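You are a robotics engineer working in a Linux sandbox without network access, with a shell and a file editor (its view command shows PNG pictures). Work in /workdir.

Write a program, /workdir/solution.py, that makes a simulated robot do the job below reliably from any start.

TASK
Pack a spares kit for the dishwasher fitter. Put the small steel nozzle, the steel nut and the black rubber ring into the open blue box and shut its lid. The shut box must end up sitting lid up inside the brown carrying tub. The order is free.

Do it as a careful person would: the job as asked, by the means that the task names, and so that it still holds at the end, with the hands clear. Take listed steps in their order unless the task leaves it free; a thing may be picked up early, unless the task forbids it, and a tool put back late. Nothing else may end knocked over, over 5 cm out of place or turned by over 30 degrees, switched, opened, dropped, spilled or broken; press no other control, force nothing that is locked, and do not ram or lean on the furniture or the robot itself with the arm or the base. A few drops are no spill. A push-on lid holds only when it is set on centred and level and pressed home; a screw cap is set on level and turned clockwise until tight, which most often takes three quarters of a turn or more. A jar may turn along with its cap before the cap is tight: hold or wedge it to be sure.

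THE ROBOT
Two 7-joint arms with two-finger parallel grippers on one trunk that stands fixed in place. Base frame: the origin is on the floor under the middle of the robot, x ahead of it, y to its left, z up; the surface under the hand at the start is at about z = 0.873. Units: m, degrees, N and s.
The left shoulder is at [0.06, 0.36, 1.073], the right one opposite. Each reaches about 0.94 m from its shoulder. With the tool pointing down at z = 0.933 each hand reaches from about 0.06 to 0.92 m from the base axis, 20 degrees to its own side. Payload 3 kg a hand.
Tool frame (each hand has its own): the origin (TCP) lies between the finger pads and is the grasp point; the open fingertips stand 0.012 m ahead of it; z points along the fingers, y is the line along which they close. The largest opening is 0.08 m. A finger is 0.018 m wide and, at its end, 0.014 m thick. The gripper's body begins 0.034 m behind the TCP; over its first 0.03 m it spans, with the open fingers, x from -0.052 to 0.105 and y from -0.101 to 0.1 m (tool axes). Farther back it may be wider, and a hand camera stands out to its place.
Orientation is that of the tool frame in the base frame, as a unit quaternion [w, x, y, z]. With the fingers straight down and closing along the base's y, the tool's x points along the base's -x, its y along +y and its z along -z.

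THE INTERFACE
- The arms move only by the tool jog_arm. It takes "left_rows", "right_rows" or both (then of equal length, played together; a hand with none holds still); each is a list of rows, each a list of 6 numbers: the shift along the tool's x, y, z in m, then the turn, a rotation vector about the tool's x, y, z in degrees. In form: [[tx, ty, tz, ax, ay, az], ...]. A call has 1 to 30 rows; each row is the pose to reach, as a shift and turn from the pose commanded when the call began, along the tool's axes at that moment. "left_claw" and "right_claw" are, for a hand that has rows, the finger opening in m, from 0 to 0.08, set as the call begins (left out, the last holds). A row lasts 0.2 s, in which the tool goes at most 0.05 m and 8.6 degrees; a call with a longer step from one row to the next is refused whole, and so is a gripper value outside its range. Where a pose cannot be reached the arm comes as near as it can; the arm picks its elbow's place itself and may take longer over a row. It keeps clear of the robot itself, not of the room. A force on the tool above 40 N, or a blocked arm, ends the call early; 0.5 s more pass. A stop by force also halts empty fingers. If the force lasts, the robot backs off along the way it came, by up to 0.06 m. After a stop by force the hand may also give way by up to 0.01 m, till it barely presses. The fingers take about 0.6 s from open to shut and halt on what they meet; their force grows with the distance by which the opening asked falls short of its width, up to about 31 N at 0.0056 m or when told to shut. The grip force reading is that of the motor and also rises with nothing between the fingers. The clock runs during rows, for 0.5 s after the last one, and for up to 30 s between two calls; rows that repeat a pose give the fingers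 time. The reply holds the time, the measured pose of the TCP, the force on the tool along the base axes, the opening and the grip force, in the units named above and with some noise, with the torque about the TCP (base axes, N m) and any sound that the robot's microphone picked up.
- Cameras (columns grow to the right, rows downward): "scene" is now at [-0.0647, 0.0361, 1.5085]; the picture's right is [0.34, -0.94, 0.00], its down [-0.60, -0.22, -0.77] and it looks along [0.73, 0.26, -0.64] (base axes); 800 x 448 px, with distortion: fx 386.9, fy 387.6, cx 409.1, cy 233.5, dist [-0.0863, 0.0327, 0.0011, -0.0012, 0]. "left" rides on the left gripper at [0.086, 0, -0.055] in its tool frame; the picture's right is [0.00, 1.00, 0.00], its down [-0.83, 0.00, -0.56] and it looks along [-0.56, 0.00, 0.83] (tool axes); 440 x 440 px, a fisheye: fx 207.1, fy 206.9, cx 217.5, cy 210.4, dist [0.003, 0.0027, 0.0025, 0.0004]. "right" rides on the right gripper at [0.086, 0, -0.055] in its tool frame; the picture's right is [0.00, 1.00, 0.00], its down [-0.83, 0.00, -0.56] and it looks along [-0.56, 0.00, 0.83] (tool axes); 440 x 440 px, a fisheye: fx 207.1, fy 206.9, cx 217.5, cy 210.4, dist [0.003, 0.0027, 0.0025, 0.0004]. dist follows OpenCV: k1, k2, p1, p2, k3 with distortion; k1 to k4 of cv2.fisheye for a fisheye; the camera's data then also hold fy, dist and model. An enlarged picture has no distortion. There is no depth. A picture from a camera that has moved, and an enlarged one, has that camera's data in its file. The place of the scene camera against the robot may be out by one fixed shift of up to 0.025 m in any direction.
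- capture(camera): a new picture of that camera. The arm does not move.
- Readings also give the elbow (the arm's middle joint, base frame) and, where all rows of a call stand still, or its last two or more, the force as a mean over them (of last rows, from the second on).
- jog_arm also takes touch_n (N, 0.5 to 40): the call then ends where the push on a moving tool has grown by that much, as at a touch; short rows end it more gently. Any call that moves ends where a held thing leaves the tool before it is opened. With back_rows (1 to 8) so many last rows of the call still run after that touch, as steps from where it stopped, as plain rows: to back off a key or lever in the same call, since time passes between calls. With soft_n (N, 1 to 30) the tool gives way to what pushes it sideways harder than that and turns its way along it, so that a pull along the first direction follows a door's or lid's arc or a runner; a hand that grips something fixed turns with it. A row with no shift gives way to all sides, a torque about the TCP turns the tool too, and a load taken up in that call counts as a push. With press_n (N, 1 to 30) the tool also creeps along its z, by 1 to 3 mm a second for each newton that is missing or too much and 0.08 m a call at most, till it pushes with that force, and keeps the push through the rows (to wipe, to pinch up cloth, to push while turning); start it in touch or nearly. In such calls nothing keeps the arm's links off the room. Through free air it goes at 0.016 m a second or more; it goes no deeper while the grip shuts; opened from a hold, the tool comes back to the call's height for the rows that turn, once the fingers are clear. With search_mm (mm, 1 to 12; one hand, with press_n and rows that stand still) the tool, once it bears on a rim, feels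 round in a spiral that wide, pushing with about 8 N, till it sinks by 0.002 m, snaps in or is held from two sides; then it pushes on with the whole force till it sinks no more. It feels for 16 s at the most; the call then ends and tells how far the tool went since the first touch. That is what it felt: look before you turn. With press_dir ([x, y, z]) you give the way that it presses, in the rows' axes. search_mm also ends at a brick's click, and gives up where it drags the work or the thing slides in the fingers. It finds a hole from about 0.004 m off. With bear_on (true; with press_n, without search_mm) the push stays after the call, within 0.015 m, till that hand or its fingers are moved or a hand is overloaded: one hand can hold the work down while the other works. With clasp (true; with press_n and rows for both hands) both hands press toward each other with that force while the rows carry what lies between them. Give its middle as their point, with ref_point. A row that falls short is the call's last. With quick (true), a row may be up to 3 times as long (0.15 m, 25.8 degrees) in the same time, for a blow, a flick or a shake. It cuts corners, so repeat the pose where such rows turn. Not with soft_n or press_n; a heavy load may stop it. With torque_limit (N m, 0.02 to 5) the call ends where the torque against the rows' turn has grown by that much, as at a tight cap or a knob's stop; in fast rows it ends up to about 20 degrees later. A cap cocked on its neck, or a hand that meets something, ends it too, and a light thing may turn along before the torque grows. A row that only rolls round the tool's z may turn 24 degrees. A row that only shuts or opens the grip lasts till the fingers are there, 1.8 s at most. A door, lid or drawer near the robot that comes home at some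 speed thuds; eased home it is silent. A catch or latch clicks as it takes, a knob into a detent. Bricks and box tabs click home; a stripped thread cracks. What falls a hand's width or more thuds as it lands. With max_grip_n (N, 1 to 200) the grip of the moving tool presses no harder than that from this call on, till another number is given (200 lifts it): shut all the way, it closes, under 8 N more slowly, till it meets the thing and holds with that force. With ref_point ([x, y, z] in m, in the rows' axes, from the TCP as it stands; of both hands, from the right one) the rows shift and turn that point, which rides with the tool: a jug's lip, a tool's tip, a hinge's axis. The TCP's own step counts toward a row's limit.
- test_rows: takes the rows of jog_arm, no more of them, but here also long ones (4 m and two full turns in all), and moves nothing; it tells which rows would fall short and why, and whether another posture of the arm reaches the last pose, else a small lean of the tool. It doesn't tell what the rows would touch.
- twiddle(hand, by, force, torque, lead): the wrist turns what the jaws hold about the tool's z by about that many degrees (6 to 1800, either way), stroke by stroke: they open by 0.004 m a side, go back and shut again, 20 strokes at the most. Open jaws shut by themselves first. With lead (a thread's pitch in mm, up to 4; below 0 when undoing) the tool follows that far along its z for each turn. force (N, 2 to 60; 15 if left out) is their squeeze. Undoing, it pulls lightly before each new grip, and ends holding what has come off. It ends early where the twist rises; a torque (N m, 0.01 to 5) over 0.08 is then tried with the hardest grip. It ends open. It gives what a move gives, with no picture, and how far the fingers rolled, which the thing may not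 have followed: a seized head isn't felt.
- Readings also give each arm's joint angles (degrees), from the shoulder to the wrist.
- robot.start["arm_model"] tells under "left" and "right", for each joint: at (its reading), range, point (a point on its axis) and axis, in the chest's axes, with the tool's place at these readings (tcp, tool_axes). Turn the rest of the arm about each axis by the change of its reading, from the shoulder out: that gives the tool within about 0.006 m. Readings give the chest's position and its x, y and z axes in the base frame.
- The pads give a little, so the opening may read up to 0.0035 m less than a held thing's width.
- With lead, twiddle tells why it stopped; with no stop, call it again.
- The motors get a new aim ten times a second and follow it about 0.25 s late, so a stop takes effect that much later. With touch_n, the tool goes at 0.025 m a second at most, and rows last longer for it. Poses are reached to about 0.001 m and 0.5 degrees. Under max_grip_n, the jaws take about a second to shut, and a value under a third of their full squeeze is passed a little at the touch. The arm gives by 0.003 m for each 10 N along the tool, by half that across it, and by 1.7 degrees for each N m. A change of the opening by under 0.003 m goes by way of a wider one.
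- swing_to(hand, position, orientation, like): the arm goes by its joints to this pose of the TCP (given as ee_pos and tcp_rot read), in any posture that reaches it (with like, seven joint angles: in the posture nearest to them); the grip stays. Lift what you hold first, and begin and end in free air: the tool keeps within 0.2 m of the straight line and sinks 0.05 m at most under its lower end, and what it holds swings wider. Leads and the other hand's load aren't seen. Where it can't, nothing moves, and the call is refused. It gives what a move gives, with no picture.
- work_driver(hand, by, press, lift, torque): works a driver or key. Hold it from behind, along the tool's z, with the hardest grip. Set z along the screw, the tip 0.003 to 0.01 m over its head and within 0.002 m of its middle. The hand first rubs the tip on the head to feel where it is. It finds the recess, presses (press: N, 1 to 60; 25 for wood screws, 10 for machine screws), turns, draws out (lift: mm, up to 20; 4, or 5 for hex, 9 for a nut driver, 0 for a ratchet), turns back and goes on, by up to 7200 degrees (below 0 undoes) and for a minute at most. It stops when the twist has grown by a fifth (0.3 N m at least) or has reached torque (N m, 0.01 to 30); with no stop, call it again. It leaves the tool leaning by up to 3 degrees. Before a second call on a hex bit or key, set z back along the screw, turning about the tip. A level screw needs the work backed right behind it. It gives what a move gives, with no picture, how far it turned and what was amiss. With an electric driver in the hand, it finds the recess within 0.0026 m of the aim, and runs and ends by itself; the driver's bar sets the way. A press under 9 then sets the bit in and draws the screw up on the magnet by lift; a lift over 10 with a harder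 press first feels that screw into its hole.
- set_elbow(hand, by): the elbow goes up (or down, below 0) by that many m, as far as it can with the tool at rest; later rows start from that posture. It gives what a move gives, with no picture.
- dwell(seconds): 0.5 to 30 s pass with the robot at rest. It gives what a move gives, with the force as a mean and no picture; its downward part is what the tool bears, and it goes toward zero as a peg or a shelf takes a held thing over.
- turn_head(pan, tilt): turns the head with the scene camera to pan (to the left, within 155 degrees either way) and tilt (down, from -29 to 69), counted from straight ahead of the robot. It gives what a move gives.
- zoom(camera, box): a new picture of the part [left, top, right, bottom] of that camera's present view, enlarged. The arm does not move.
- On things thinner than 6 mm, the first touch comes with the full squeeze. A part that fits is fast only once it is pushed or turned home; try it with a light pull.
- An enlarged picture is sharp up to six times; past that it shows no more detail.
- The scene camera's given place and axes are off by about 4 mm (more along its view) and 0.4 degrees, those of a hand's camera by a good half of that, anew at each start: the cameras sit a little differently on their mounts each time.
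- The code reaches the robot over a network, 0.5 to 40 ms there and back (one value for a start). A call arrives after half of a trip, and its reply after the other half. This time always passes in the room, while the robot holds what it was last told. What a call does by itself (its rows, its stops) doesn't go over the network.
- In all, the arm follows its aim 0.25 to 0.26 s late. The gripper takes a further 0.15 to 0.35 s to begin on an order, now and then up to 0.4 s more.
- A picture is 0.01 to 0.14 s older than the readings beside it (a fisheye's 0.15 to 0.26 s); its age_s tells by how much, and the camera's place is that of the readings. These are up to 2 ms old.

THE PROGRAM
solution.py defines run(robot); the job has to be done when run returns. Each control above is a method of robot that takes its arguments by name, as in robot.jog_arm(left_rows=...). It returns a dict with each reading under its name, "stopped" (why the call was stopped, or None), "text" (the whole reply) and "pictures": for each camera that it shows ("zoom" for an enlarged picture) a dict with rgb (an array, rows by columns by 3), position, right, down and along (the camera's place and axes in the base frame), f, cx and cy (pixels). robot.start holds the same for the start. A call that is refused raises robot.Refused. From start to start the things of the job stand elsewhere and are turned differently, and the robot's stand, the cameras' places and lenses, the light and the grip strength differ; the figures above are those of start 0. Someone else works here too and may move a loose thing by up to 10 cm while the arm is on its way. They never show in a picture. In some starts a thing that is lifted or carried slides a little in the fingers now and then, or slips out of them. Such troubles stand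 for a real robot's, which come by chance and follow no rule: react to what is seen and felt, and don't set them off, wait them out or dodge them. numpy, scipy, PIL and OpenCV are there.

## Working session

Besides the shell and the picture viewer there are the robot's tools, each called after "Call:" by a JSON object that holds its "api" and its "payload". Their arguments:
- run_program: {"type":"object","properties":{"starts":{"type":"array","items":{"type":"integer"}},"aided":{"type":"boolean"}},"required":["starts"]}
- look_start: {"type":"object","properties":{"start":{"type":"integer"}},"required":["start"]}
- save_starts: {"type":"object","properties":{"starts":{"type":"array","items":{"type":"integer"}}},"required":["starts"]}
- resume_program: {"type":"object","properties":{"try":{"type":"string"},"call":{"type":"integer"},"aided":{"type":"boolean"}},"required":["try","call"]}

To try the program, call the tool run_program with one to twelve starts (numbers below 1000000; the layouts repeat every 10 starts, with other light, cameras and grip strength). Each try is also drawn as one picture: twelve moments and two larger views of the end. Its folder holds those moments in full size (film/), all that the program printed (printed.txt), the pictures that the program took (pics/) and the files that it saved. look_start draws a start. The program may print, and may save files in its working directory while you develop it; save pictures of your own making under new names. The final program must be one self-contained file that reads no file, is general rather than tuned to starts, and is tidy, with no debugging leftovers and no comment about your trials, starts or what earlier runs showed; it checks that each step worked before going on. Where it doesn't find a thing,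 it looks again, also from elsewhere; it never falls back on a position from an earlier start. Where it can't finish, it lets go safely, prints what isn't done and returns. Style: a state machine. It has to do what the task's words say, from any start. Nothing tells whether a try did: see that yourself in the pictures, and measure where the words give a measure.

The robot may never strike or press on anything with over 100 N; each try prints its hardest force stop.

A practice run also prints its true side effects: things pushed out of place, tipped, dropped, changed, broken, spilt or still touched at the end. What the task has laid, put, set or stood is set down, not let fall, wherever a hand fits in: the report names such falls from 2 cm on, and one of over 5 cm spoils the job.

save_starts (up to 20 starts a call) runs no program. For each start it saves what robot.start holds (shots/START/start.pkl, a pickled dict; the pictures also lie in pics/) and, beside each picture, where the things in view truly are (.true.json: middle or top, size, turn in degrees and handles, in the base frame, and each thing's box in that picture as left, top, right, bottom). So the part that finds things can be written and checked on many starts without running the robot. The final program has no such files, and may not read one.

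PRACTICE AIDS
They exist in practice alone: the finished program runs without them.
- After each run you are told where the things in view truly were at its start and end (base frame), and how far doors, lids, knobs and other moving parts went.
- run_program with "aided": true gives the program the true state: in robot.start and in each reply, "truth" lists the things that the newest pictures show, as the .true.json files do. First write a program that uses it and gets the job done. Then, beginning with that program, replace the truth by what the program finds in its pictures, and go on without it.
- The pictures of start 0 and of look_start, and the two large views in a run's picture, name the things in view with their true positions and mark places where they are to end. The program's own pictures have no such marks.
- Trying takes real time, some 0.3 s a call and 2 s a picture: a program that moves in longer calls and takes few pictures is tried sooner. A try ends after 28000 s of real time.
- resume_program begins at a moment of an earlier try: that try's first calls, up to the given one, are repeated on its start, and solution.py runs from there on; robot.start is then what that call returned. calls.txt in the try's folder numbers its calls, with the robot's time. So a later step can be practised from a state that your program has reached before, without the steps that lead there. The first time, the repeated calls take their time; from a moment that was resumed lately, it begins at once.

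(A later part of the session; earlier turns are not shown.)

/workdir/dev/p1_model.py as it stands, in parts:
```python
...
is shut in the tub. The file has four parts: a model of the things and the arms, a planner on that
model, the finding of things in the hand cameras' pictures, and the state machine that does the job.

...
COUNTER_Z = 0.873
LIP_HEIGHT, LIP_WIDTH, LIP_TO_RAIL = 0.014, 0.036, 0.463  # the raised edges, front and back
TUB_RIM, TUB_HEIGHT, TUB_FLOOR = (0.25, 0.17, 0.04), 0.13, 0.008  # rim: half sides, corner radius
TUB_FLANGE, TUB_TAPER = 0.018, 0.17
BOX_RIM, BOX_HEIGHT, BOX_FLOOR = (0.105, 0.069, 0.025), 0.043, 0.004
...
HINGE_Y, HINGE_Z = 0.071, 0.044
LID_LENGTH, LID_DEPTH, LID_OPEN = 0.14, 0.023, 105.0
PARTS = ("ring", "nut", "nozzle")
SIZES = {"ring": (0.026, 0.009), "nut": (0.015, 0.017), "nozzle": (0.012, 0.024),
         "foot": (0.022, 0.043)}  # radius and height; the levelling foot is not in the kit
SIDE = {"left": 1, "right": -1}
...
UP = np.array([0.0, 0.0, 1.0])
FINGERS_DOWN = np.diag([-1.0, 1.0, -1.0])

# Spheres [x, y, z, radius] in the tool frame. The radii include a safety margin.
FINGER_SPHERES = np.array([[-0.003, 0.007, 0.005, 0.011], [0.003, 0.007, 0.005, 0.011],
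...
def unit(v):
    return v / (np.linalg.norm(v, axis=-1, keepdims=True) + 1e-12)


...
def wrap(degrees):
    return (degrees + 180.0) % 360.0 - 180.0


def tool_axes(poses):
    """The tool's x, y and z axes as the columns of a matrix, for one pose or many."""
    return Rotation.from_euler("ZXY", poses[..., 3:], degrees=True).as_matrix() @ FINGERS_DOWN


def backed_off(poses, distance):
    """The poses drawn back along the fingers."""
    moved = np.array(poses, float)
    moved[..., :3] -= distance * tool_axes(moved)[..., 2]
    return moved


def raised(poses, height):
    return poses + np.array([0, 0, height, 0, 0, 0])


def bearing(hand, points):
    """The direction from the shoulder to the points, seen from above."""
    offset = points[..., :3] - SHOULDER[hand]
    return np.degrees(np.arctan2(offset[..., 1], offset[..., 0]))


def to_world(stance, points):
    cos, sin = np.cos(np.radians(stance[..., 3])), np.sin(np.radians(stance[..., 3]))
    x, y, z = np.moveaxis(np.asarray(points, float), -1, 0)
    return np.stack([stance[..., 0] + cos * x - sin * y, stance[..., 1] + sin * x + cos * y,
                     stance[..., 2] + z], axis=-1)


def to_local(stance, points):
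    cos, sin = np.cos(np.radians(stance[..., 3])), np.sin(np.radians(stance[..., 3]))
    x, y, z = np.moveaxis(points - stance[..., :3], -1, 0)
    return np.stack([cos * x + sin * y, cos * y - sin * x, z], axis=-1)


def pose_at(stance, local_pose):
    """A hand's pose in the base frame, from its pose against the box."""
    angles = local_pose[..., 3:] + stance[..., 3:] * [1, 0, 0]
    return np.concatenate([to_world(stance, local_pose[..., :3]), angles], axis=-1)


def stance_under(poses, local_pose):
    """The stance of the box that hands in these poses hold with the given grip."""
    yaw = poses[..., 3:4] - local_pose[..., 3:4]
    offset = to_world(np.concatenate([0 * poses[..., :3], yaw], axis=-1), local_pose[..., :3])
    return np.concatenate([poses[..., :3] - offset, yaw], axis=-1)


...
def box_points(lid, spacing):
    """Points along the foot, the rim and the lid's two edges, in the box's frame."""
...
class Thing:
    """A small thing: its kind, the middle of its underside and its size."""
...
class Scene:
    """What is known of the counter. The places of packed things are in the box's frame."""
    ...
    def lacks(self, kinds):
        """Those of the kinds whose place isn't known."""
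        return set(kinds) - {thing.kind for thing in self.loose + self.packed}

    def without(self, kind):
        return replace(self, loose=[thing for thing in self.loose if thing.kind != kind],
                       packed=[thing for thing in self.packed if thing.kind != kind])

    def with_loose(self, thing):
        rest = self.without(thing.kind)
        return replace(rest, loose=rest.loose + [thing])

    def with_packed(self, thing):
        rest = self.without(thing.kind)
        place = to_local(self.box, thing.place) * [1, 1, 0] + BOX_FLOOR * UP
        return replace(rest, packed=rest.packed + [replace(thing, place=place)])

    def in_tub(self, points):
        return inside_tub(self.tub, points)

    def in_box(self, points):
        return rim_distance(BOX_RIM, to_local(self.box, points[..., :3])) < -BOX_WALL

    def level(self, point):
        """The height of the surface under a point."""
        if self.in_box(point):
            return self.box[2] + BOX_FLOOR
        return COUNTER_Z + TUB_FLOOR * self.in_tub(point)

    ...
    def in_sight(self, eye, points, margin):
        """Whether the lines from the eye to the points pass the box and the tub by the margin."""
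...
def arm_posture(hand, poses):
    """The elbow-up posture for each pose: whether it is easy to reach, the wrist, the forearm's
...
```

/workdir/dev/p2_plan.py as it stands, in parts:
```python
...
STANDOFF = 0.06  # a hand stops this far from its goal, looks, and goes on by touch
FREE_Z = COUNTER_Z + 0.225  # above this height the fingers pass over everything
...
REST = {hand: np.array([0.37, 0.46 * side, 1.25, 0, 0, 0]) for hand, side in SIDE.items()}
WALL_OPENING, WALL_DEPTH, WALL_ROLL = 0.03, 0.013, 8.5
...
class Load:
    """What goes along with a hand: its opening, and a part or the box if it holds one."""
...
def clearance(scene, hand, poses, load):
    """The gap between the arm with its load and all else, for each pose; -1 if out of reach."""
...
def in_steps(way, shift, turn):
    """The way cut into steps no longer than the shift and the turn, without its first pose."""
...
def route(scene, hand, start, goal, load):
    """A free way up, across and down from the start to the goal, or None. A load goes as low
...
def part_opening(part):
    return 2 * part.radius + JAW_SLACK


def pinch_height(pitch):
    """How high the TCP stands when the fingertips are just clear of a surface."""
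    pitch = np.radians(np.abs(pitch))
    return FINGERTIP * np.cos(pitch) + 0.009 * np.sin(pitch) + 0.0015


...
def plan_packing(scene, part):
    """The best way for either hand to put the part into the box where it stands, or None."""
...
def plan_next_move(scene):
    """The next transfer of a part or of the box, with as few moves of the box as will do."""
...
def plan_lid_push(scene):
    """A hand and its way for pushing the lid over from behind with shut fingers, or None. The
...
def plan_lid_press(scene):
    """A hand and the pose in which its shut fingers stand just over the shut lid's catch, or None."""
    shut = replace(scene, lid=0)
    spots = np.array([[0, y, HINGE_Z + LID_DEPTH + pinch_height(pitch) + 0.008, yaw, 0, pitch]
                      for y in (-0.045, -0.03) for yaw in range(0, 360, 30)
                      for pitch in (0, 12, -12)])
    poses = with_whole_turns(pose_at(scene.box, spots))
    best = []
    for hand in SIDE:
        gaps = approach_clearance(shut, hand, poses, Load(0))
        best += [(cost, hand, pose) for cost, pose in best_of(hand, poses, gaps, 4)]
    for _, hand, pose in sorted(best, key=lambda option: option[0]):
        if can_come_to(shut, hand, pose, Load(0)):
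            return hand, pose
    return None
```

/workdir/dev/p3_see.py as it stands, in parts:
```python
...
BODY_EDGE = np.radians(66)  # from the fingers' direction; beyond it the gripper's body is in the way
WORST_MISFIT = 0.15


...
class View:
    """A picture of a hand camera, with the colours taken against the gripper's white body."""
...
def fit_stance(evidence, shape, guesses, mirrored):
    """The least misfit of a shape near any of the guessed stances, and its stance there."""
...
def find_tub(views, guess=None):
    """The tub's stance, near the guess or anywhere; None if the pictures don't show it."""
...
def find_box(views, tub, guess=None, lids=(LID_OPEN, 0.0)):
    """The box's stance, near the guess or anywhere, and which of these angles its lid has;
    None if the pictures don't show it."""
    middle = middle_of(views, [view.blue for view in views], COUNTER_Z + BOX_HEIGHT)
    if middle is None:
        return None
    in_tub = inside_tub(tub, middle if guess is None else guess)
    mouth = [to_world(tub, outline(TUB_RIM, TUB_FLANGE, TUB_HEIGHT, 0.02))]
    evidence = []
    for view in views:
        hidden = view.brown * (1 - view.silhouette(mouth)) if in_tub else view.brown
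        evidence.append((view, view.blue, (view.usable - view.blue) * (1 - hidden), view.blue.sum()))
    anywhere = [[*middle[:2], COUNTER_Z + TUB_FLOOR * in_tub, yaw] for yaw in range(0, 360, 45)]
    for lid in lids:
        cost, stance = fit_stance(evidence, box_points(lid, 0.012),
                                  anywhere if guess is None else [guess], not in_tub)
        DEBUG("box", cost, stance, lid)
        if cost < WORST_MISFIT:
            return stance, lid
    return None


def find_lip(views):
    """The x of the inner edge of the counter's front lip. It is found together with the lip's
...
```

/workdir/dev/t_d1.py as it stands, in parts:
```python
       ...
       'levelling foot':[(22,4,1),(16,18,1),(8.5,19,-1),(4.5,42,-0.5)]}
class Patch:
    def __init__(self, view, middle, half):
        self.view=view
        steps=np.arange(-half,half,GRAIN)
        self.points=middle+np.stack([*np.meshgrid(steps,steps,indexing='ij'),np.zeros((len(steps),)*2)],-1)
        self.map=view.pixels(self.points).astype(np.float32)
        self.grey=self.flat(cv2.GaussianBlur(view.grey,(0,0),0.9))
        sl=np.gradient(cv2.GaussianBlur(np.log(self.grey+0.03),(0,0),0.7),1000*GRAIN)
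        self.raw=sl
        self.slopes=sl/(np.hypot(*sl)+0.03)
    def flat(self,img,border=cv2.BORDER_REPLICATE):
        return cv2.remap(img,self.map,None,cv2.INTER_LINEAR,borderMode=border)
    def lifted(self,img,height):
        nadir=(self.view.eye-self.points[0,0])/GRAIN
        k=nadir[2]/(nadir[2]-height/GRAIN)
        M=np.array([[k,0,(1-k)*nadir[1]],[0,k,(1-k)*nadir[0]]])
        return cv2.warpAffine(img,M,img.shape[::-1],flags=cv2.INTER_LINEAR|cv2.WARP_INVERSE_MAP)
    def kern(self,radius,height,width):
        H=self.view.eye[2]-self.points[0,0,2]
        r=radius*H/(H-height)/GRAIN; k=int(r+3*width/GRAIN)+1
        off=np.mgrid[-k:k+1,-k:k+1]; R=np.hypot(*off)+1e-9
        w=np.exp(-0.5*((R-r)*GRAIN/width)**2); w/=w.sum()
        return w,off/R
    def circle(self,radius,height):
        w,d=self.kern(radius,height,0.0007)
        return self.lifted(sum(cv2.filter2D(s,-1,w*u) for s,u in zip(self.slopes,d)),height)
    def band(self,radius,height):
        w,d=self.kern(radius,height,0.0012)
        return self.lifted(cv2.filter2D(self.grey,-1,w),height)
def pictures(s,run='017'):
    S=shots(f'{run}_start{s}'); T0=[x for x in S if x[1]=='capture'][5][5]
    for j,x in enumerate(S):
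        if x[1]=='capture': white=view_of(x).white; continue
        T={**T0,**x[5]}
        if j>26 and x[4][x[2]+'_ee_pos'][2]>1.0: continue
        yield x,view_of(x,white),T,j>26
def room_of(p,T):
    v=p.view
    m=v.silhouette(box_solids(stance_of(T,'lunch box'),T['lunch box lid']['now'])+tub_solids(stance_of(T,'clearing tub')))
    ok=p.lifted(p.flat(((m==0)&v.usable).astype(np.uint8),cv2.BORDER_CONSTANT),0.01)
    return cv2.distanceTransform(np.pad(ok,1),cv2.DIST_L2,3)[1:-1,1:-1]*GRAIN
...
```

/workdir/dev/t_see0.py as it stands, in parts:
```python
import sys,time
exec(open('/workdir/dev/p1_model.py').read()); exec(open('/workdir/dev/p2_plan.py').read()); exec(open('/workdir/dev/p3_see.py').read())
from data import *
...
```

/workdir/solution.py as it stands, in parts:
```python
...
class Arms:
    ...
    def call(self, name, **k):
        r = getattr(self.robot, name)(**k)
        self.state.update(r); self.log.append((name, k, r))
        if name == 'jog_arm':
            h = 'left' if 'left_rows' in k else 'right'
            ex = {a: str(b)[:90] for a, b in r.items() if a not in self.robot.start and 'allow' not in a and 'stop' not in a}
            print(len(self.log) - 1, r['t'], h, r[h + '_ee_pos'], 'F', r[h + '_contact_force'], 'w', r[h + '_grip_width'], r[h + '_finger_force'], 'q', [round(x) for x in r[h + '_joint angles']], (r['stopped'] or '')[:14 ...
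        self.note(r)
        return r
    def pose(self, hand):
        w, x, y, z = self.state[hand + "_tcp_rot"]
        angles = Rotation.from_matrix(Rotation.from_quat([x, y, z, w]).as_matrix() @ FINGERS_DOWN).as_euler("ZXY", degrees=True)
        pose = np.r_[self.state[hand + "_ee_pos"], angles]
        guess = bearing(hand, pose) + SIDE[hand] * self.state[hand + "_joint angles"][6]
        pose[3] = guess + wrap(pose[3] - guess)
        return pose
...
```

```bash
cd /workdir/dev; python - <<'E'
s=open('p1_model.py').read()
s=s.replace('(0.25, 0.17, 0.04), 0.13, 0.008','(0.25, 0.17, 0.04), 0.13, 0.005')
s=s.replace('''LID_LENGTH, LID_DEPTH, LID_OPEN = 0.14, 0.023, 105.0
''','''LID_LENGTH, LID_DEPTH, LID_OPEN = 0.14, 0.023, 105.0
SHUT_HEIGHT = 0.075  # of the latched box, where the fingers meet its lid
''')
s=s.replace('''FINGERS_DOWN = np.diag([-1.0, 1.0, -1.0])
''','''FINGERS_DOWN = np.diag([-1.0, 1.0, -1.0])
CAMERA_PLACE, CAMERA_AXIS = np.array([0.086, 0, -0.055]), np.array([-0.56, 0, 0.83])  # tool frame
''')
open('p1_model.py','w').write(s)
s=open('p2_plan.py').read()
s=s.replace('HINGE_Z + LID_DEPTH + pinch_height(pitch) + 0.008','SHUT_HEIGHT + pinch_height(pitch)')
s+='''

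def plan_viewpoint(scene, spots, weights, hand_in_use):
    """The hand and the pose from which its camera looks down on most of the spots, and which of
    them it shows; None if no pose shows any."""
    best, most = None, 0.0
    for hand, side in SIDE.items():
        poses = np.array([[x, side * y, z, side * yaw, 0, 0] for x, y, z, yaw in product(
            np.arange(0.44, 0.81, 0.06), np.arange(-0.2, 0.57, 0.095), (1.24, 1.17), (0, -90))])
        for pose in poses[arm_posture(hand, poses)[0]]:
            eye = pose[:3] + tool_axes(pose) @ CAMERA_PLACE
            rays = unit(spots - eye)
            worth = weights * (-rays[:, 2]) ** 3 * (1.0 if hand == hand_in_use else 0.8)
            shown = ((-rays[:, 2] > np.cos(np.radians(35)))
                     & (rays @ tool_axes(pose) @ CAMERA_AXIS > np.cos(np.radians(48))))
            if worth @ shown > most:
                shown[shown] = scene.in_sight(eye, spots[shown], 0.012)
                if worth @ shown > most:
                    best, most = (hand, pose, shown), worth @ shown
    return best


def plan_tiles(spots, weights, half):
    """Squares that cover the spots, the worthiest first: the middle of each, and the spots in it.
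    Stray spots are left for another viewpoint."""
    near = np.abs(spots[:, None] - spots).max(axis=2) < half
    left = np.ones(len(spots), bool)
    tiles = []
    while left.any():
        inside = near[np.argmax(near @ (weights * left))] & left
        if tiles and inside.sum() < 12:
            break
        tiles.append(((spots[inside].min(axis=0) + spots[inside].max(axis=0)) / 2, inside))
        left &= ~inside
    return tiles
'''
open('p2_plan.py','w').write(s)
s=open('p3_see.py').read()
s=s.replace('''WORST_MISFIT = 0.15
''','''WORST_MISFIT = 0.17
GRAIN, PATCH_MARGIN = 0.0008, 0.035

# The circles that an upright thing shows: radius, height, and a weight that is above zero where
# the circle is darker inside than outside.
CIRCLES = {
    "ring": [(0.0135, 0.002, -1), (0.024, 0.002, 1)],
    "nut": [(0.015, 0.007, -2), (0.008, 0.015, -1), (0.019, 0.006, 0.5)],
    "nozzle": [(0.002, 0.024, 1), (0.007, 0.0225, -1), (0.0105, 0.0055, -1), (0.014, 0.005, 0.5)],
    "foot": [(0.022, 0.004, 1), (0.016, 0.018, 1), (0.0085, 0.019, -1), (0.0045, 0.042, -0.5)]}
''')
s=s.replace('''    for lid in lids:
        cost, stance = fit_stance(evidence, box_points(lid, 0.012),
                                  anywhere if guess is None else [guess], not in_tub)
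        DEBUG("box", cost, stance, lid)
        if cost < WORST_MISFIT:
            return stance, lid
    return None
''','''    guesses = anywhere if guess is None else [guess]
    fits = [(*fit_stance(evidence, box_points(lid, 0.012), guesses, not in_tub), lid) for lid in lids]
    DEBUG("box", *[x for f in fits for x in f])
    cost, stance, lid = min(fits, key=lambda fit: fit[0])
    return (stance, lid) if cost < WORST_MISFIT else None
''')
s+='''

class Patch:
    """A level square round a point, as a view shows it, redrawn as if seen from straight above."""

    def __init__(self, view, middle, half):
        steps = np.arange(-half - PATCH_MARGIN, half + PATCH_MARGIN, GRAIN)
        offsets = np.concatenate(np.meshgrid(steps, steps, [0.0], indexing="ij"), axis=-1)
        self.points = middle + offsets
        self.eye = (view.eye - self.points[0, 0]) / GRAIN
        self.pixels = view.pixels(self.points).astype(np.float32)
        self.usable = ((np.abs(offsets).max(axis=2) < half + 0.01)
                       & (self.redrawn(view.usable.astype(np.float32)) > 0.5))
        self.grey = self.redrawn(cv2.GaussianBlur(view.grey, (0, 0), 0.9), cv2.BORDER_REPLICATE)
        slopes = np.array(np.gradient(cv2.GaussianBlur(np.log(self.grey + 0.03), (0, 0), 0.7)))
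        self.edges = slopes / (np.hypot(*slopes) + 0.024)

    def redrawn(self, image, border=cv2.BORDER_CONSTANT):
        return cv2.remap(image, self.pixels, None, cv2.INTER_LINEAR, borderMode=border)

    def swell(self, height):
        """How much larger a thing at this height looks than one on the level."""
        return self.eye[2] / (self.eye[2] - height / GRAIN)

    def at_height(self, image, height):
        """The image redrawn so that what is at this height lies over its own place."""
        swell = self.swell(height)
        warp = np.column_stack([swell * np.eye(2), (1 - swell) * self.eye[1::-1]])
        return cv2.warpAffine(image, warp, image.shape, flags=cv2.INTER_LINEAR | cv2.WARP_INVERSE_MAP)

    def circle(self, radius, height):
        """For each place, how well the edges follow a circle over it: 1 if it is darker inside all
        round, -1 if it is brighter."""
        radius = radius * self.swell(height) / GRAIN
        offsets = np.indices((2 * int(radius) + 7,) * 2) - int(radius) - 3
        distance = np.hypot(*offsets) + 1e-9
        band = np.exp(-0.65 * (distance - radius) ** 2)
        return self.at_height(sum(cv2.filter2D(edges, -1, band / band.sum() * offset / distance)
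                                  for edges, offset in zip(self.edges, offsets)), height)

    def peaks(self, scores, least):
        """The scores and places of the best spots."""
        found = (scores == ndimage.maximum_filter(scores, 25)) & (scores > least) & self.usable
        return zip(scores[found], self.points[found])


def sight_things(view, scene, middle, half, least):
    """All that looks like one of the small things in a square, as pairs of score and thing."""
    patch = Patch(view, middle, half)
    sightings = []
    for kind, circles in CIRCLES.items():
        scores = sum(weight * patch.circle(radius, height) for radius, height, weight in circles)
        for score, place in patch.peaks(scores / np.abs(circles)[:, 2].sum(), least):
            if scene.lip_x < place[0] < scene.lip_x + LIP_TO_RAIL:
                place = view.place(view.pixels(place), scene.level(place))
                sightings.append((score, Thing(kind, place, *SIZES[kind])))
    return sightings


def likeliest(sightings):
    """The best sighting of each kind, where no better one takes up its place."""
    things = []
    for score, thing in sorted(sightings, key=lambda sighting: -sighting[0]):
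        if all(thing.kind != other.kind and np.linalg.norm(thing.place - other.place)
               > 0.7 * (thing.radius + other.radius) for other in things):
            things.append(thing)
    return things
'''
open('p3_see.py','w').write(s)
E
cat > p4_job.py <<'E'


# ---------------------------------------------------------------------------------------------
# Moving the arms
# ---------------------------------------------------------------------------------------------

ROWS_PER_CALL = 30
FULL_GRIP, GENTLE_GRIP = 200, 1  # N; a harder squeeze folds the rubber ring


class Setback(Exception):
    """A step of the job didn't work."""


class Arms:
    """The two arms and their cameras, driven by poses in the base frame."""

    def __init__(self, robot):
        self.robot = robot
        self.readings = dict(robot.start)
        self.clicked = False

    def call(self, control, **arguments):
        try:
            reply = getattr(self.robot, control)(**arguments)
        except self.robot.Refused as refusal:
            raise Setback(f"{control} was refused: {refusal}") from refusal
        self.readings.update(reply)
        self.clicked |= "click" in str(reply.get("heard"))
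        return reply

    def pose(self, hand):
        axes = Rotation.from_quat(np.roll(self.readings[hand + "_tcp_rot"], -1)).as_matrix()
        pose = np.r_[self.readings[hand + "_ee_pos"],
                     Rotation.from_matrix(axes @ FINGERS_DOWN).as_euler("ZXY", degrees=True)]
        wound = bearing(hand, pose) + SIDE[hand] * self.readings[hand + "_joint angles"][-1]
        pose[3] = wound + wrap(pose[3] - wound)
        return pose

    def opening(self, hand):
        return self.readings[hand + "_grip_width"]

    def play(self, hand, steps, opening=None, **options):
        """Moves through the poses, one a row. Tells whether a touch that was asked for ended it."""
        if opening is not None:
            options[hand + "_claw"] = float(opening)
        for first in range(0, len(steps), ROWS_PER_CALL):
            poses, now = np.array(steps[first:first + ROWS_PER_CALL]), self.pose(hand)
            axes = tool_axes(now)
            turns = Rotation.from_matrix(axes.T @ tool_axes(poses)).as_rotvec(degrees=True)
            rows = np.hstack([(poses[:, :3] - now[:3]) @ axes, turns]).tolist()
            stopped = self.call("jog_arm", **{hand + "_rows": rows}, **options)["stopped"]
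            if stopped and "as much as was asked" in stopped:
                return True
            if stopped:
                raise Setback(stopped)
        return False

    def follow(self, hand, way, opening=None):
        """Moves along the way, more slowly where it is low, and with a pause at each corner."""
        way = [self.pose(hand), *way]
        steps = []
        for a, b in zip(way, way[1:]):
            if not np.allclose(a, b, atol=1e-4):
                steps += [*in_steps([a, b], 0.04 if min(a[2], b[2]) >= FREE_Z else 0.025, 7.0), b]
        self.play(hand, steps + [way[-1]], opening)
        if np.linalg.norm(self.pose(hand)[:3] - way[-1][:3]) > 0.015:
            raise Setback(f"the {hand} hand fell short of its goal")

    def feel(self, hand, goal, step=0.005, force=4.0):
        """Moves slowly toward the goal. Tells whether it touched something on the way."""
        return self.play(hand, in_steps([self.pose(hand), goal], step, 3.0), touch_n=force)

    def ease_off(self, hand):
        """Lifts the fingertips off what they bear on, so that the jaws can move freely."""
        self.play(hand, [raised(self.pose(hand), 0.001)])

    def set_jaws(self, hand, opening, force=FULL_GRIP):
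        self.play(hand, [self.pose(hand)] * 5, opening, max_grip_n=force)

    def look(self, hand):
        picture = self.call("capture", camera=hand)["pictures"][hand]
        return View(picture, self.pose(hand), self.opening(hand))

    def look_closer(self, hand, view, middle, half):
        """An enlarged view of a level square that the hand's present view shows."""
        reach = half + PATCH_MARGIN
        pixels = view.pixels(middle + np.array(list(product((-reach, 0, reach), (-reach, 0, reach), [0]))))
        size = min(np.ptp(pixels, axis=0).max(), min(view.shape) - 1)
        corner = np.clip((pixels.min(axis=0) + pixels.max(axis=0) - size) / 2, 0, min(view.shape) - size)
        box = [int(edge) for edge in (*corner, *(corner + size))]
        picture = self.call("zoom", camera=hand, box=box)["pictures"]["zoom"]
        return View(picture, self.pose(hand), self.opening(hand), view.white)


# ---------------------------------------------------------------------------------------------
# The job
# ---------------------------------------------------------------------------------------------

MOST_SETBACKS, MOST_STEPS, MOST_VIEWPOINTS = 12, 200, 12
TILE_HALF = 0.09
OVERVIEWS = [[("left", 0.56, 0.36), ("left", 0.6, 0.08), ("right", 0.48, -0.16), ("right", 0.6, -0.42)],
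             [("right", 0.68, -0.2), ("right", 0.46, -0.52), ("left", 0.46, 0.15), ("left", 0.68, 0.3)]]
SCORE_FROM_AFAR, SCORE_FROM_NEAR = 0.45, 0.36


class Job:
    """The state machine. Each state is a method that returns the next state, or None at the end."""

    def __init__(self, robot):
        self.arms = Arms(robot)
        self.scene = None
        self.hand = "left"  # the one in use; the other waits aside
        self.move = None
        self.holding = False
        self.set_down = set()  # the parts that were set down in the box, as against fallen into it
        self.latched = False
        self.setbacks = 0

    def run(self):
        state = self.survey
        for _ in range(MOST_STEPS):
            try:
                DEBUG("STATE", state.__name__)
                state = state()
            except Setback as setback:
                print(f"{state.__name__}: {setback}")
                self.setbacks += 1
                state = self.recover if self.setbacks <= MOST_SETBACKS else None
            if state is None:
                break
        self.stand_clear()
        self.report()

    # The states

    def survey(self):
        """Finds the counter's edges, the tub, the box and the small things, all anew."""
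        views = []
        for viewpoints in OVERVIEWS:
            for hand, x, y in viewpoints:
                self.go(hand, np.array([x, y, 1.24, 0, 0, 0]))
                views.append(self.arms.look(hand))
            tub = find_tub(views)
            box = None if tub is None else find_box(views, tub)
            if box:
                earlier = self.scene.loose if self.scene else []
                self.scene = Scene(find_lip(views), tub, *box)
                if self.scene.lid:
                    self.search([self.scene.box[:3]] + [thing.place for thing in earlier])
                return self.choose
        print("The tub and the box, standing on its base, were not both found.")
        return None

    def choose(self):
        """Decides what is to be done next."""
        scene = self.scene
        if not scene.lid:
            return self.press_lid if scene.in_tub(scene.box) and not self.latched else None
        for part in scene.parts:
            if scene.in_box(part.place):
                self.move = plan_packing(scene, part)
                if self.move:
                    return self.reach
                self.set_down.add(part.kind)
                self.scene = scene.with_packed(part)
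                return self.choose
        if not scene.parts and scene.in_tub(scene.box):
            return None if scene.lacks(PARTS) else self.push_lid
        self.move = plan_next_move(scene)
        if not self.move:
            raise Setback("no free way was found for the next move")
        return self.reach

    def reach(self):
        """Brings the open hand over the thing and makes sure of where it is."""
        move, part = self.move, self.move.load.part
        DEBUG("move", move.hand, part.kind if part else "box", move.take, move.leave)
        empty = Load(part_opening(part) if part else WALL_OPENING)
        self.go(move.hand, backed_off(move.take, STANDOFF), empty)
        view = self.arms.look(move.hand)
        if part:
            seen = self.find_again(view, part)
            self.scene = self.scene.with_loose(seen)
            take = move.take + np.r_[seen.place - part.place, 0, 0, 0]
            self.move = replace(move, take=take, load=replace(move.load, part=seen))
            rest = self.scene.without(part.kind)
        else:
            self.check_box(view)
            take = pose_at(self.scene.box, move.load.box_grip)
            take[3] = move.take[3] + wrap(take[3] - move.take[3])
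            self.move, rest = replace(move, take=take), self.scene
        DEBUG("shift", take - move.take, clearance(rest, move.hand, take[None], empty))
        if clearance(rest, move.hand, take[None], empty)[0] < -0.004:
            return self.choose
        return self.grip

    def grip(self):
        """Goes down by touch, shuts the jaws and lifts the thing."""
        hand, take, part = self.move.hand, self.move.take, self.move.load.part
        self.arms.follow(hand, [backed_off(take, STANDOFF), backed_off(take, 0.045)])
        if self.arms.feel(hand, backed_off(take, 0.004)):
            raise Setback("the fingers met something on their way down")
        if not part:
            self.arms.feel(hand, take, 0.001)
        elif self.arms.feel(hand, raised(take, -0.005), 0.0007, 2.5) and part.kind != "ring":
            self.arms.ease_off(hand)
        self.holding = True
        self.check_hold(squeeze=True)
        if part:
            self.scene = self.scene.without(part.kind)
        self.arms.follow(hand, [backed_off(take, STANDOFF)])
        self.check_hold()
        return self.carry

    def carry(self):
        """Takes the thing to just over its new place; for a part, makes sure of the box there."""
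        move = self.move
        self.go(move.hand, backed_off(move.leave, STANDOFF), move.load)
        if move.load.part:
            before = self.scene.box
            self.check_box(self.arms.look(move.hand))
            shift = to_world(self.scene.box, to_local(before, move.leave[:3])) - move.leave[:3]
            self.move = replace(move, leave=move.leave + np.r_[shift, 0, 0, 0])
        self.check_hold()
        return self.put_down

    def put_down(self):
        """Lowers the thing until it stands, and lets go."""
        hand, leave, load = self.move.hand, self.move.leave, self.move.load
        self.arms.follow(hand, [backed_off(leave, STANDOFF)])
        if not self.lower(leave):
            raise Setback("nothing was felt where the thing was to stand")
        if self.arms.pose(hand)[2] > leave[2] + 0.016:
            raise Setback("the thing met something above its place")
        if load.part:
            self.set_down.add(load.part.kind)
            self.scene = self.scene.with_packed(replace(load.part, place=leave[:3]))
        else:
            self.scene = replace(self.scene, box=stance_under(leave, load.box_grip))
        self.release()
        return self.inspect

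    def inspect(self):
        """Looks at the box from above: where it stands, how its lid is and what lies in it."""
        scene = self.scene
        floor = to_world(scene.box, list(product(np.linspace(-0.07, 0.07, 5), (-0.035, 0, 0.035), [0.015])))
        viewpoint = plan_viewpoint(replace(scene, lid=LID_OPEN), floor, 1.0, self.hand)
        if not viewpoint:
            raise Setback("the box can't be looked into")
        self.go(*viewpoint[:2])
        view = self.arms.look(self.hand)
        self.check_box(view, (LID_OPEN, 0.0), 0.04)
        if self.scene.lid and self.set_down:
            middle = self.scene.box[:3] + BOX_FLOOR * UP
            closer = self.arms.look_closer(self.hand, view, middle, TILE_HALF)
            sightings = sight_things(closer, self.scene, middle, TILE_HALF, SCORE_FROM_AFAR)
            DEBUG("in box", *[x for s, t in sightings for x in (t.kind, s)])
            inside = [thing for thing in likeliest(sightings) if self.scene.in_box(thing.place)]
            self.scene = self.with_things(replace(self.scene, packed=[]), inside)
            if self.scene.lacks(self.set_down):
                raise Setback("a part that was set down is not to be seen in the box")
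        if self.scene.lid and self.scene.lacks(PARTS) and not self.move.load.part:
            return self.survey
        return self.choose

    def push_lid(self):
        """Pushes the lid over from behind."""
        plan = plan_lid_push(self.scene)
        if not plan:
            raise Setback("no free way to the back of the lid was found")
        hand, way = plan
        self.go(hand, backed_off(way[0], STANDOFF), Load(0))
        if self.arms.feel(hand, way[0]):
            raise Setback("the fingers met something on their way behind the lid")
        self.arms.clicked = False
        self.arms.play(hand, in_steps([self.arms.pose(hand), *way[1:]], 0.01, 3))
        self.arms.follow(hand, [backed_off(way[-1], STANDOFF)])
        self.inspect()
        if self.scene.lid:
            raise Setback("the lid is still open")
        return self.choose

    def press_lid(self):
        """Presses the lid home over its catch; harder if no click was heard or it stands high."""
        plan = plan_lid_press(self.scene)
        if not plan:
            raise Setback("no free way to the lid was found")
        hand, pose = plan
        self.go(hand, backed_off(pose, STANDOFF), Load(0))
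        for force in (8, 16, 24):
            self.arms.feel(hand, backed_off(pose, 0.008))
            touched = self.arms.feel(hand, raised(pose, -0.012), 0.001, force)
            down = touched and abs(self.arms.pose(hand)[2] - pose[2] + 0.0015) < 0.003
            DEBUG("press", force, touched, self.arms.pose(hand)[2] - pose[2], self.arms.clicked)
            self.arms.follow(hand, [backed_off(pose, 0.02)])
            if down and self.arms.clicked:
                break
        self.arms.follow(hand, [backed_off(pose, STANDOFF)])
        if not down:
            raise Setback("the lid is not all the way down")
        self.inspect()
        self.latched = not self.scene.lid
        return self.choose

    def recover(self):
        """After a setback: sets down what the hand still holds, draws back and starts over."""
        self.put_back()
        self.withdraw()
        return self.survey

    # Looking

    def search(self, likely):
        """Looks over the counter, the box and the tub until all the small things are found or
        nothing is left to see. It begins round the likely places."""
        bare = self.scene
        spots = np.array(list(product(bare.lip_x + np.arange(0.02, LIP_TO_RAIL, 0.02),
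                                      np.arange(-0.74, 0.7, 0.02), [COUNTER_Z + 0.015])))
        weights = sum(1 / (0.06 + np.sum((spots - place) ** 2, axis=1)) for place in likely)
        weights[bare.in_tub(spots)] /= 1 if bare.in_tub(bare.box) else 5
        sightings = []
        for _ in range(MOST_VIEWPOINTS):
            viewpoint = plan_viewpoint(bare, spots, weights, self.hand)
            if not viewpoint:
                return
            hand, pose, shown = viewpoint
            self.go(hand, pose)
            view = self.arms.look(hand)
            seen = np.zeros(len(spots), bool)
            for middle, inside in plan_tiles(spots[shown], weights[shown], TILE_HALF):
                middle[2] = COUNTER_Z
                closer = self.arms.look_closer(hand, view, middle, TILE_HALF)
                new = sight_things(closer, bare, middle, TILE_HALF, SCORE_FROM_AFAR)
                DEBUG("tile", middle, closer.focal[0], *[x for s, t in new for x in (t.kind, s, t.place[:2])])
                sightings += new
                self.scene = self.with_things(bare, likeliest(sightings))
                if not self.scene.lacks(SIZES):
                    return
                seen[np.flatnonzero(shown)[inside]] = True
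            spots, weights = spots[~seen], weights[~seen]

    def with_things(self, scene, things):
        """The scene with these things in it. Only what was set down in the box counts as packed."""
        for thing in things:
            packed = thing.kind in self.set_down and scene.in_box(thing.place)
            scene = scene.with_packed(thing) if packed else scene.with_loose(thing)
        return scene

    def find_again(self, view, part):
        """The part as it is seen from just above it."""
        closer = self.arms.look_closer(self.hand, view, part.place, 0.02)
        sightings = sight_things(closer, self.scene, part.place, 0.02, SCORE_FROM_NEAR)
        DEBUG("near", *[x for s, t in sightings for x in (t.kind, s, t.place[:2])])
        for thing in likeliest(sightings):
            if thing.kind == part.kind:
                return thing
        raise Setback(f"the {part.kind} is no longer where it was seen")

    def check_box(self, view, lids=None, leeway=0.015):
        """Makes sure that the box is about where it should be, and notes just where."""
        scene = self.scene
        found = find_box([view], scene.tub, scene.box, lids or [scene.lid])
        ends = np.array([[BOX_RIM[0], 0, 0], [-BOX_RIM[0], 0, 0]])
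        if not found or np.linalg.norm(to_world(found[0], ends) - to_world(scene.box, ends), axis=1).max() > leeway:
            raise Setback("the box is not where it should be")
        self.scene = replace(scene, box=found[0], lid=found[1])

    # Handling

    def go(self, hand, goal, load=None):
        """Brings a hand to the goal on a free way, once the other one is out of the way."""
        other = "left" if hand == "right" else "right"
        if np.linalg.norm(self.arms.pose(other)[:3] - REST[other][:3]) > 0.03:
            self.travel(other, REST[other])
        self.hand = hand
        self.travel(hand, goal, load)

    def travel(self, hand, goal, load=None):
        start = self.arms.pose(hand)
        opening = None if self.holding or not load else load.opening
        load = load or Load(self.arms.opening(hand))
        if min(start[2], goal[2]) >= FREE_Z:
            way = [goal]
        else:
            way = route(self.scene, hand, start, goal, load)
        if way is None:
            legs = [[b] if min(a[2], b[2]) >= FREE_Z else route(self.scene, hand, a, b, load)
                    for a, b in ((start, REST[hand]), (REST[hand], goal))]
            if self.holding or not all(legs):
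                raise Setback(f"no free way was found for the {hand} hand")
            way = legs[0] + legs[1]
        self.arms.follow(hand, way, opening)

    def check_hold(self, squeeze=False):
        """Makes sure that something of the right width is between the fingers."""
        part = self.move.load.part
        if squeeze:
            self.arms.set_jaws(self.hand, 0, GENTLE_GRIP if part and part.kind == "ring" else FULL_GRIP)
        if self.arms.opening(self.hand) < (0.006 if part else 0.0015):
            self.holding = False
            raise Setback("the jaws are empty")

    def lower(self, pose):
        """Lowers the held thing by touch to about the pose. Tells whether it came to bear."""
        return (self.arms.feel(self.hand, backed_off(pose, 0.008), 0.004)
                or self.arms.feel(self.hand, backed_off(pose, -0.008), 0.001))

    def release(self):
        """Opens the jaws and draws the hand back."""
        load = self.move.load
        opening = max(load.opening, self.arms.opening(self.hand)) + 0.006 if load.part else load.opening
        self.arms.ease_off(self.hand)
        self.arms.set_jaws(self.hand, opening)
        if self.arms.opening(self.hand) < opening - 0.004:
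            self.arms.set_jaws(self.hand, opening)
        self.holding = False
        self.arms.follow(self.hand, [backed_off(self.arms.pose(self.hand), STANDOFF)])

    def put_back(self):
        """Sets a held thing down where it was taken, or failing that right under the hand."""
        if not self.holding:
            return
        self.check_hold(squeeze=True)
        place = self.move.take
        try:
            self.arms.feel(self.hand, backed_off(self.arms.pose(self.hand), STANDOFF / 2))
            self.travel(self.hand, backed_off(place, STANDOFF), self.move.load)
        except Setback:
            self.check_hold(squeeze=True)
            place = raised(self.arms.pose(self.hand), place[2] - self.arms.pose(self.hand)[2])
        self.lower(place)
        self.release()

    def withdraw(self):
        """Takes the empty hand up and aside, by touch if the model shows no free way."""
        hand, pose = self.hand, self.arms.pose(self.hand)
        if pose[2] < FREE_Z:
            self.arms.feel(hand, backed_off(pose, STANDOFF))
            try:
                self.travel(hand, REST[hand])
            except Setback:
                pose = self.arms.pose(hand)
                self.arms.feel(hand, raised(pose, FREE_Z + 0.01 - pose[2]), force=10)
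        self.arms.set_jaws(hand, WALL_OPENING)

    def stand_clear(self):
        for step in (self.put_back, self.withdraw, lambda: self.go(self.hand, REST[self.hand])):
            try:
                step()
            except Setback as setback:
                print(f"standing clear: {setback}")

    def report(self):
        scene = self.scene
        undone = [f"the {kind} is not in the box" for kind in PARTS if kind not in self.set_down]
        if scene is None or not scene.in_tub(scene.box):
            undone.append("the box is not in the tub")
        if not self.latched:
            undone.append("the lid is not pressed shut")
        print("Not done: " + "; ".join(undone) + "." if undone else "The kit is packed, shut and in the tub.")


def run(robot):
    Job(robot).run()
E
cat > dbg.py <<'E'


import pickle, time
_OUT = open("trace.txt", "w")
def _fmt(x):
    if isinstance(x, np.ndarray): return "[" + " ".join(f"{v:.3f}" if abs(v) < 2 else f"{v:.1f}" for v in x.ravel()) + "]"
    if isinstance(x, (float, np.floating)): return f"{x:.3f}"
    return str(x)
def DEBUG(*a):
    _OUT.write(" ".join(_fmt(x) for x in a) + "\n"); _OUT.flush()
_LOG = []
_call = Arms.call
def _logged(self, control, **k):
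    r = _call(self, control, **k)
    _LOG.append((control, k, r))
    if control == "jog_arm":
        h = "left" if "left_rows" in k else "right"
        ex = {a: str(b)[:120] for a, b in r.items() if a not in self.robot.start and "mean" not in a and "allow" not in a and "stop" not in a}
        DEBUG("  ", len(_LOG) - 1, r["t"], h[0], self.pose(h), "F", r[h + "_contact_force"], "w", r[h + "_grip_width"], r[h + "_finger_force"], (r["stopped"] or "")[:100], ex or "")
    else: DEBUG("  ", len(_LOG) - 1, control, k.get("box", ""))
    return r
Arms.call = _logged
_print = print
def print(*a):
    DEBUG("PRINT", *a); _print(len(_LOG) - 1, *a)
_run = run
def run(robot):
    _LOG.append(("start", {}, robot.start)); t = time.process_time()
    try: _run(robot)
    finally:
        pickle.dump(_LOG, open("log.pkl", "wb"))
        _print("cpu", round(time.process_time() - t), "pics", sum(l[0] in ("zoom", "capture") for l in _LOG))
E
cat > build.sh <<'E'
#!/bin/bash
cd /workdir/dev
python - "$@" <<'P'
import sys,re
s="\n\n".join(open(f).read().strip("\n")+"\n" for f in ("p1_model.py","p2_plan.py","p3_see.py","p4_job.py"))
if "final" in sys.argv:
    s=re.sub(r"^ *DEBUG\(.*\n","",s,flags=re.M)
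else:
    s+=open("dbg.py").read()
    for f in sys.argv[1:]: s+="\n"+open(f).read()
open("/workdir/solution.py","w").write(s)
compile(s,"solution.py","exec")
P
E
chmod +x build.sh; ./build.sh; wc -l ../solution.py
```

```text
1449 ../solution.py
```

Call:
{"api": "run_program", "payload": {"starts": [30,31]}}

```text
start 30: the program ran to its end; ended at 311 s after 136 calls; force stops 0; side effects: none; picture: runs/018_start30/film.png
truly, at the start (base frame, m): rinse nozzle middle [0.512, 0.023, 0.885], turned 102.0 degrees; lunch box middle [0.647, -0.067, 0.894], turned 114.0 degrees; wash arm nut middle [0.416, -0.21, 0.881], turned -173.0 degrees; drain seal middle [0.445, -0.27, 0.876], turned 76.0 degrees; clearing tub middle [0.65, 0.35, 0.938], turned -86.0 degrees; lunch box lid middle [0.545, -0.112, 0.983], turned to 105.0 degrees (shut 0.0, open 105.0); levelling foot middle [0.724, -0.39, 0.894], turned -90.0 degrees
truly, at the end (base frame, m): rinse nozzle middle [0.618, 0.442, 0.894], turned 151.0 degrees; lunch box middle [0.648, 0.429, 0.899], turned 4.0 degrees; wash arm nut middle [0.605, 0.406, 0.89], turned -28.0 degrees; drain seal middle [0.681, 0.423, 0.885], turned -134.0 degrees; clearing tub middle [0.65, 0.35, 0.938], turned -86.0 degrees; lunch box lid middle [0.648, 0.426, 0.945], turned to -0.0 degrees (shut 0.0, open 105.0)
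truly, parts that move: lunch box lid turns from 0 (shut) to 105 (open) degrees: 105 at the start, -0 to 105 on the way, -0 at the end
136 The kit is packed, shut and in the tub.
cpu 51 pics 37

start 31: the program ran to its end; ended at 303 s after 140 calls; force stops 0; side effects: none; picture: runs/018_start31/film.png
truly, at the start (base frame, m): rinse nozzle middle [0.554, -0.099, 0.885], turned -155.0 degrees; lunch box middle [0.744, -0.11, 0.894], turned 53.0 degrees; wash arm nut middle [0.556, -0.351, 0.881], turned -78.0 degrees; drain seal middle [0.748, -0.417, 0.876], turned -98.0 degrees; clearing tub middle [0.634, 0.369, 0.938], turned 179.0 degrees; lunch box lid middle [0.655, -0.043, 0.983], turned to 105.0 degrees (shut 0.0, open 105.0)
truly, at the end (base frame, m): rinse nozzle middle [0.601, 0.392, 0.894], turned 168.0 degrees; lunch box middle [0.637, 0.371, 0.899], turned -91.0 degrees; wash arm nut middle [0.629, 0.422, 0.89], turned -138.0 degrees; drain seal middle [0.624, 0.336, 0.885], turned -151.0 degrees; clearing tub middle [0.634, 0.369, 0.938], turned 179.0 degrees; lunch box lid middle [0.634, 0.371, 0.945], turned to -0.0 degrees (shut 0.0, open 105.0)
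truly, parts that move: lunch box lid turns from 0 (shut) to 105 (open) degrees: 105 at the start, -0 to 105 on the way, -0 at the end
140 The kit is packed, shut and in the tub.
cpu 56 pics 42
```

View /workdir/runs/018_start30/film.png

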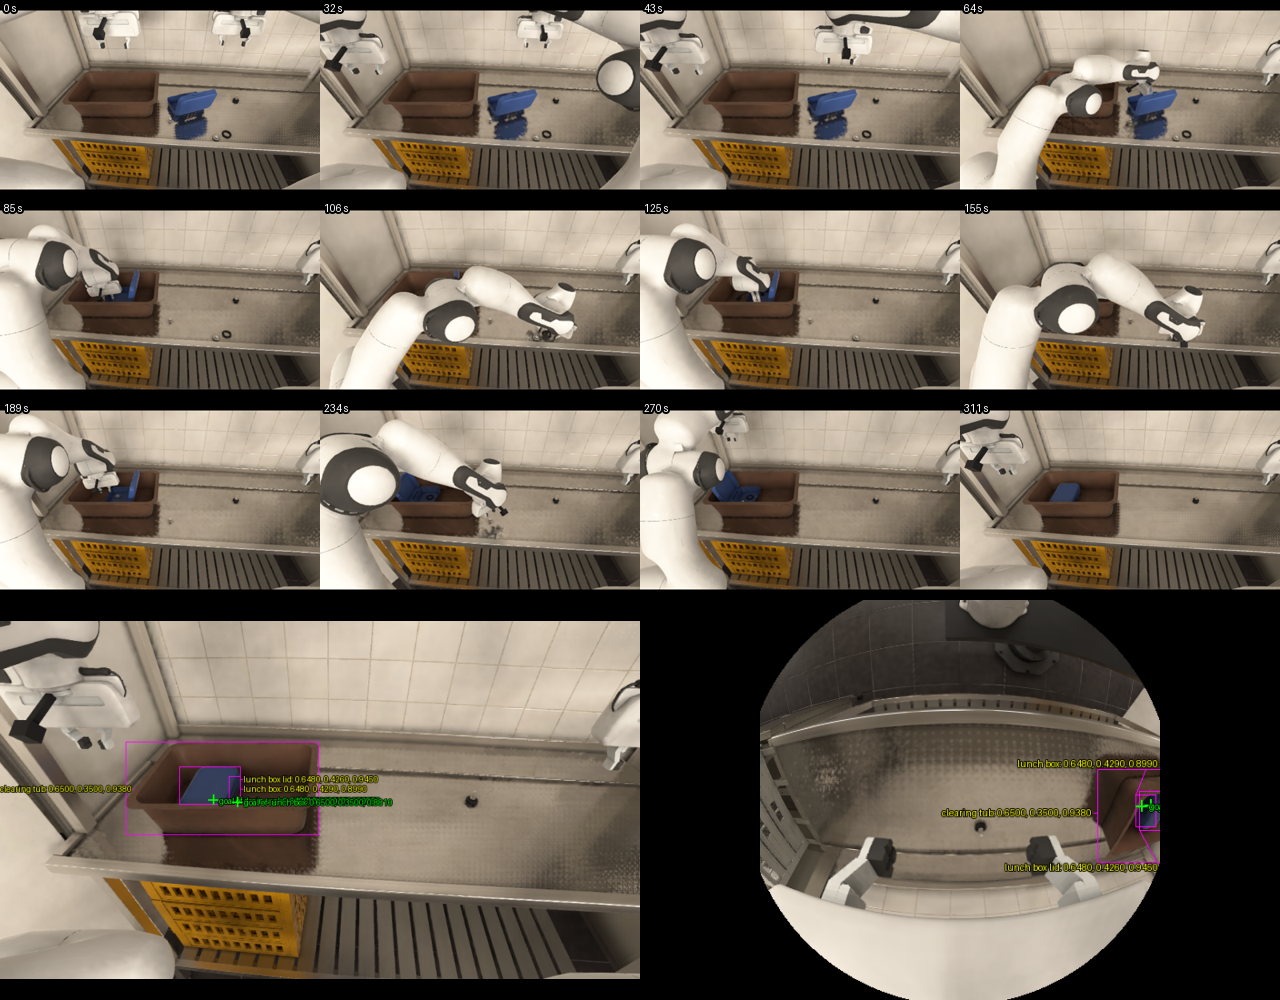

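```bash
cd /workdir; grep -v '^   ' runs/018_start30/trace.txt | grep -v STATE | cut -c1-170; echo; grep -v '^   ' runs/018_start31/trace.txt | grep -v STATE | cut -c1-170 | head -30
```

```text
tub 0.027 [0.653 0.349 0.873 94.3]
box 0.048 [0.644 -0.067 0.873 113.8] 105.000 0.320 [0.602 -0.095 0.873 13.7] 0.000
tile [0.694 -0.060 0.873] 540.400
tile [0.714 -0.260 0.873] 567.800
tile [0.594 -0.340 0.873] 340.000
tile [0.794 -0.120 0.873] 671.600
tile [0.654 0.010 0.873] 432.500
tile [0.774 -0.320 0.873] 631.900 foot 0.611 [0.722 -0.386]
tile [0.494 -0.160 0.873] 506.700 nut 0.727 [0.415 -0.208]
tile [0.484 0.020 0.873] 489.100 nozzle 0.638 [0.509 0.025]
tile [0.464 -0.310 0.873] 380.700 ring 0.824 [0.444 -0.268] nut 0.459 [0.443 -0.266]
move left box [0.704 -0.041 0.903 -66.2 -8.5 0.000] [0.648 0.415 0.908 4.3 -8.5 0.000]
box 0.023 [0.645 -0.070 0.873 113.6] 105.000
shift [0.001 -0.003 0.000 -0.112 0.000 0.000] [0.010]
box 0.020 [0.650 0.345 0.878 184.1] 105.000 0.501 [0.651 0.343 0.878 186.4] 0.000
move left ring [0.444 -0.268 0.886 -30.0 0.000 0.000] [0.620 0.353 0.895 -60.9 0.000 0.000]
near ring 0.722 [0.446 -0.273] nut 0.563 [0.443 -0.272]
shift [0.003 -0.005 0.000 0.000 0.000 0.000] [0.018]
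box 0.078 [0.648 0.345 0.878 184.8] 105.000
box 0.027 [0.651 0.345 0.878 184.4] 105.000 0.511 [0.652 0.343 0.878 186.1] 0.000
in box ring 0.828 nut 0.662
move left nut [0.415 -0.208 0.886 0.000 0.000 0.000] [0.700 0.370 0.895 -35.6 0.000 0.000]
near nut 0.606 [0.419 -0.213]
shift [0.004 -0.005 0.000 0.000 0.000 0.000] [0.011]
box 0.092 [0.646 0.345 0.878 184.5] 105.000
box 0.042 [0.651 0.345 0.878 184.4] 105.000 0.531 [0.652 0.345 0.878 184.1] 0.000
in box ring 0.829 ring 0.593 nut 0.655 nut 0.614
move left box [0.646 0.410 0.908 4.4 -8.5 0.000] [0.652 0.364 0.908 -175.7 -8.5 0.000]
box 0.069 [0.650 0.346 0.878 184.6] 105.000
shift [-0.000 0.001 0.000 0.191 0.000 0.000] [0.010]
box 0.041 [0.650 0.429 0.878 4.2] 105.000 0.464 [0.644 0.514 0.878 6.9] 0.000
in box ring 0.617 ring 0.836 nut 0.627 nut 0.588
move left nozzle [0.509 0.025 0.886 45.0 0.000 0.000] [0.619 0.444 0.895 94.2 0.000 0.000]
near nozzle 0.628 [0.516 0.023]
shift [0.007 -0.001 0.000 0.000 0.000 0.000] [0.005]
box 0.096 [0.649 0.429 0.878 4.2] 105.000
box 0.047 [0.650 0.429 0.878 4.2] 105.000 0.466 [0.647 0.520 0.878 -4.0] 0.000
in box ring 0.599 ring 0.833 nut 0.622 nut 0.601 nozzle 0.612
box 0.512 [0.652 0.359 0.878 5.7] 105.000 0.047 [0.650 0.426 0.878 4.3] 0.000
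press 8 True -0.002 True
box 0.530 [0.653 0.357 0.878 5.4] 105.000 0.046 [0.650 0.427 0.878 3.8] 0.000
PRINT The kit is packed, shut and in the tub.

tub 0.032 [0.638 0.371 0.873 -0.583]
box 0.027 [0.743 -0.108 0.873 53.1] 105.000 0.344 [0.702 -0.092 0.873 272.4] 0.000
tile [0.674 -0.220 0.873] 595.600
tile [0.534 -0.060 0.873] 366.300 nozzle 0.699 [0.555 -0.096]
tile [0.514 -0.240 0.873] 361.000
tile [0.744 -0.120 0.873] 682.600
tile [0.634 -0.390 0.873] 477.500 nut 0.721 [0.557 -0.349]
tile [0.594 0.060 0.873] 387.800
tile [0.774 -0.300 0.873] 711.500
tile [0.504 -0.400 0.873] 225.100 nut 0.707 [0.557 -0.348]
tile [0.774 0.080 0.873] 520.500
tile [0.594 0.100 0.873] 483.400
tile [0.634 -0.050 0.873] 685.900 nozzle 0.671 [0.555 -0.099]
tile [0.454 0.100 0.873] 410.800
tile [0.774 -0.420 0.873] 583.300 ring 0.829 [0.747 -0.417] nut 0.679 [0.746 -0.419] foot 0.662 [0.819 -0.430]
move right box [0.780 -0.167 0.903 53.1 8.5 0.000] [0.560 -0.044 0.903 -30.0 8.5 0.000]
box 0.017 [0.744 -0.107 0.873 53.1] 105.000
shift [0.001 0.000 0.000 -0.019 0.000 0.000] [0.010]
box 0.017 [0.613 0.005 0.873 -30.2] 105.000 0.538 [0.618 0.013 0.873 -23.7] 0.000
move right ring [0.747 -0.417 0.886 30.0 0.000 0.000] [0.643 -0.023 0.890 34.8 0.000 0.000]
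near ring 0.795 [0.749 -0.415] nut 0.579 [0.744 -0.418]
shift [0.002 0.002 0.000 0.000 0.000 0.000] [0.014]
box 0.039 [0.612 0.004 0.873 -30.0] 105.000
box 0.019 [0.613 0.004 0.873 -29.8] 105.000 0.532 [0.618 0.012 0.873 -24.6] 0.000
in box ring 0.823 nut 0.657
move right nut [0.557 -0.349 0.886 60.0 0.000 0.000] [0.565 0.021 0.890 60.2 0.000 0.000]
near nut 0.701 [0.556 -0.349] foot 0.381 [0.555 -0.351]
shift [-0.001 -0.001 0.000 0.000 0.000 0.000] [0.038]
box 0.087 [0.613 0.003 0.873 -29.8] 105.000
box 0.031 [0.613 0.004 0.873 -29.9] 105.000 0.548 [0.618 0.013 0.873 -23.6] 0.000
```

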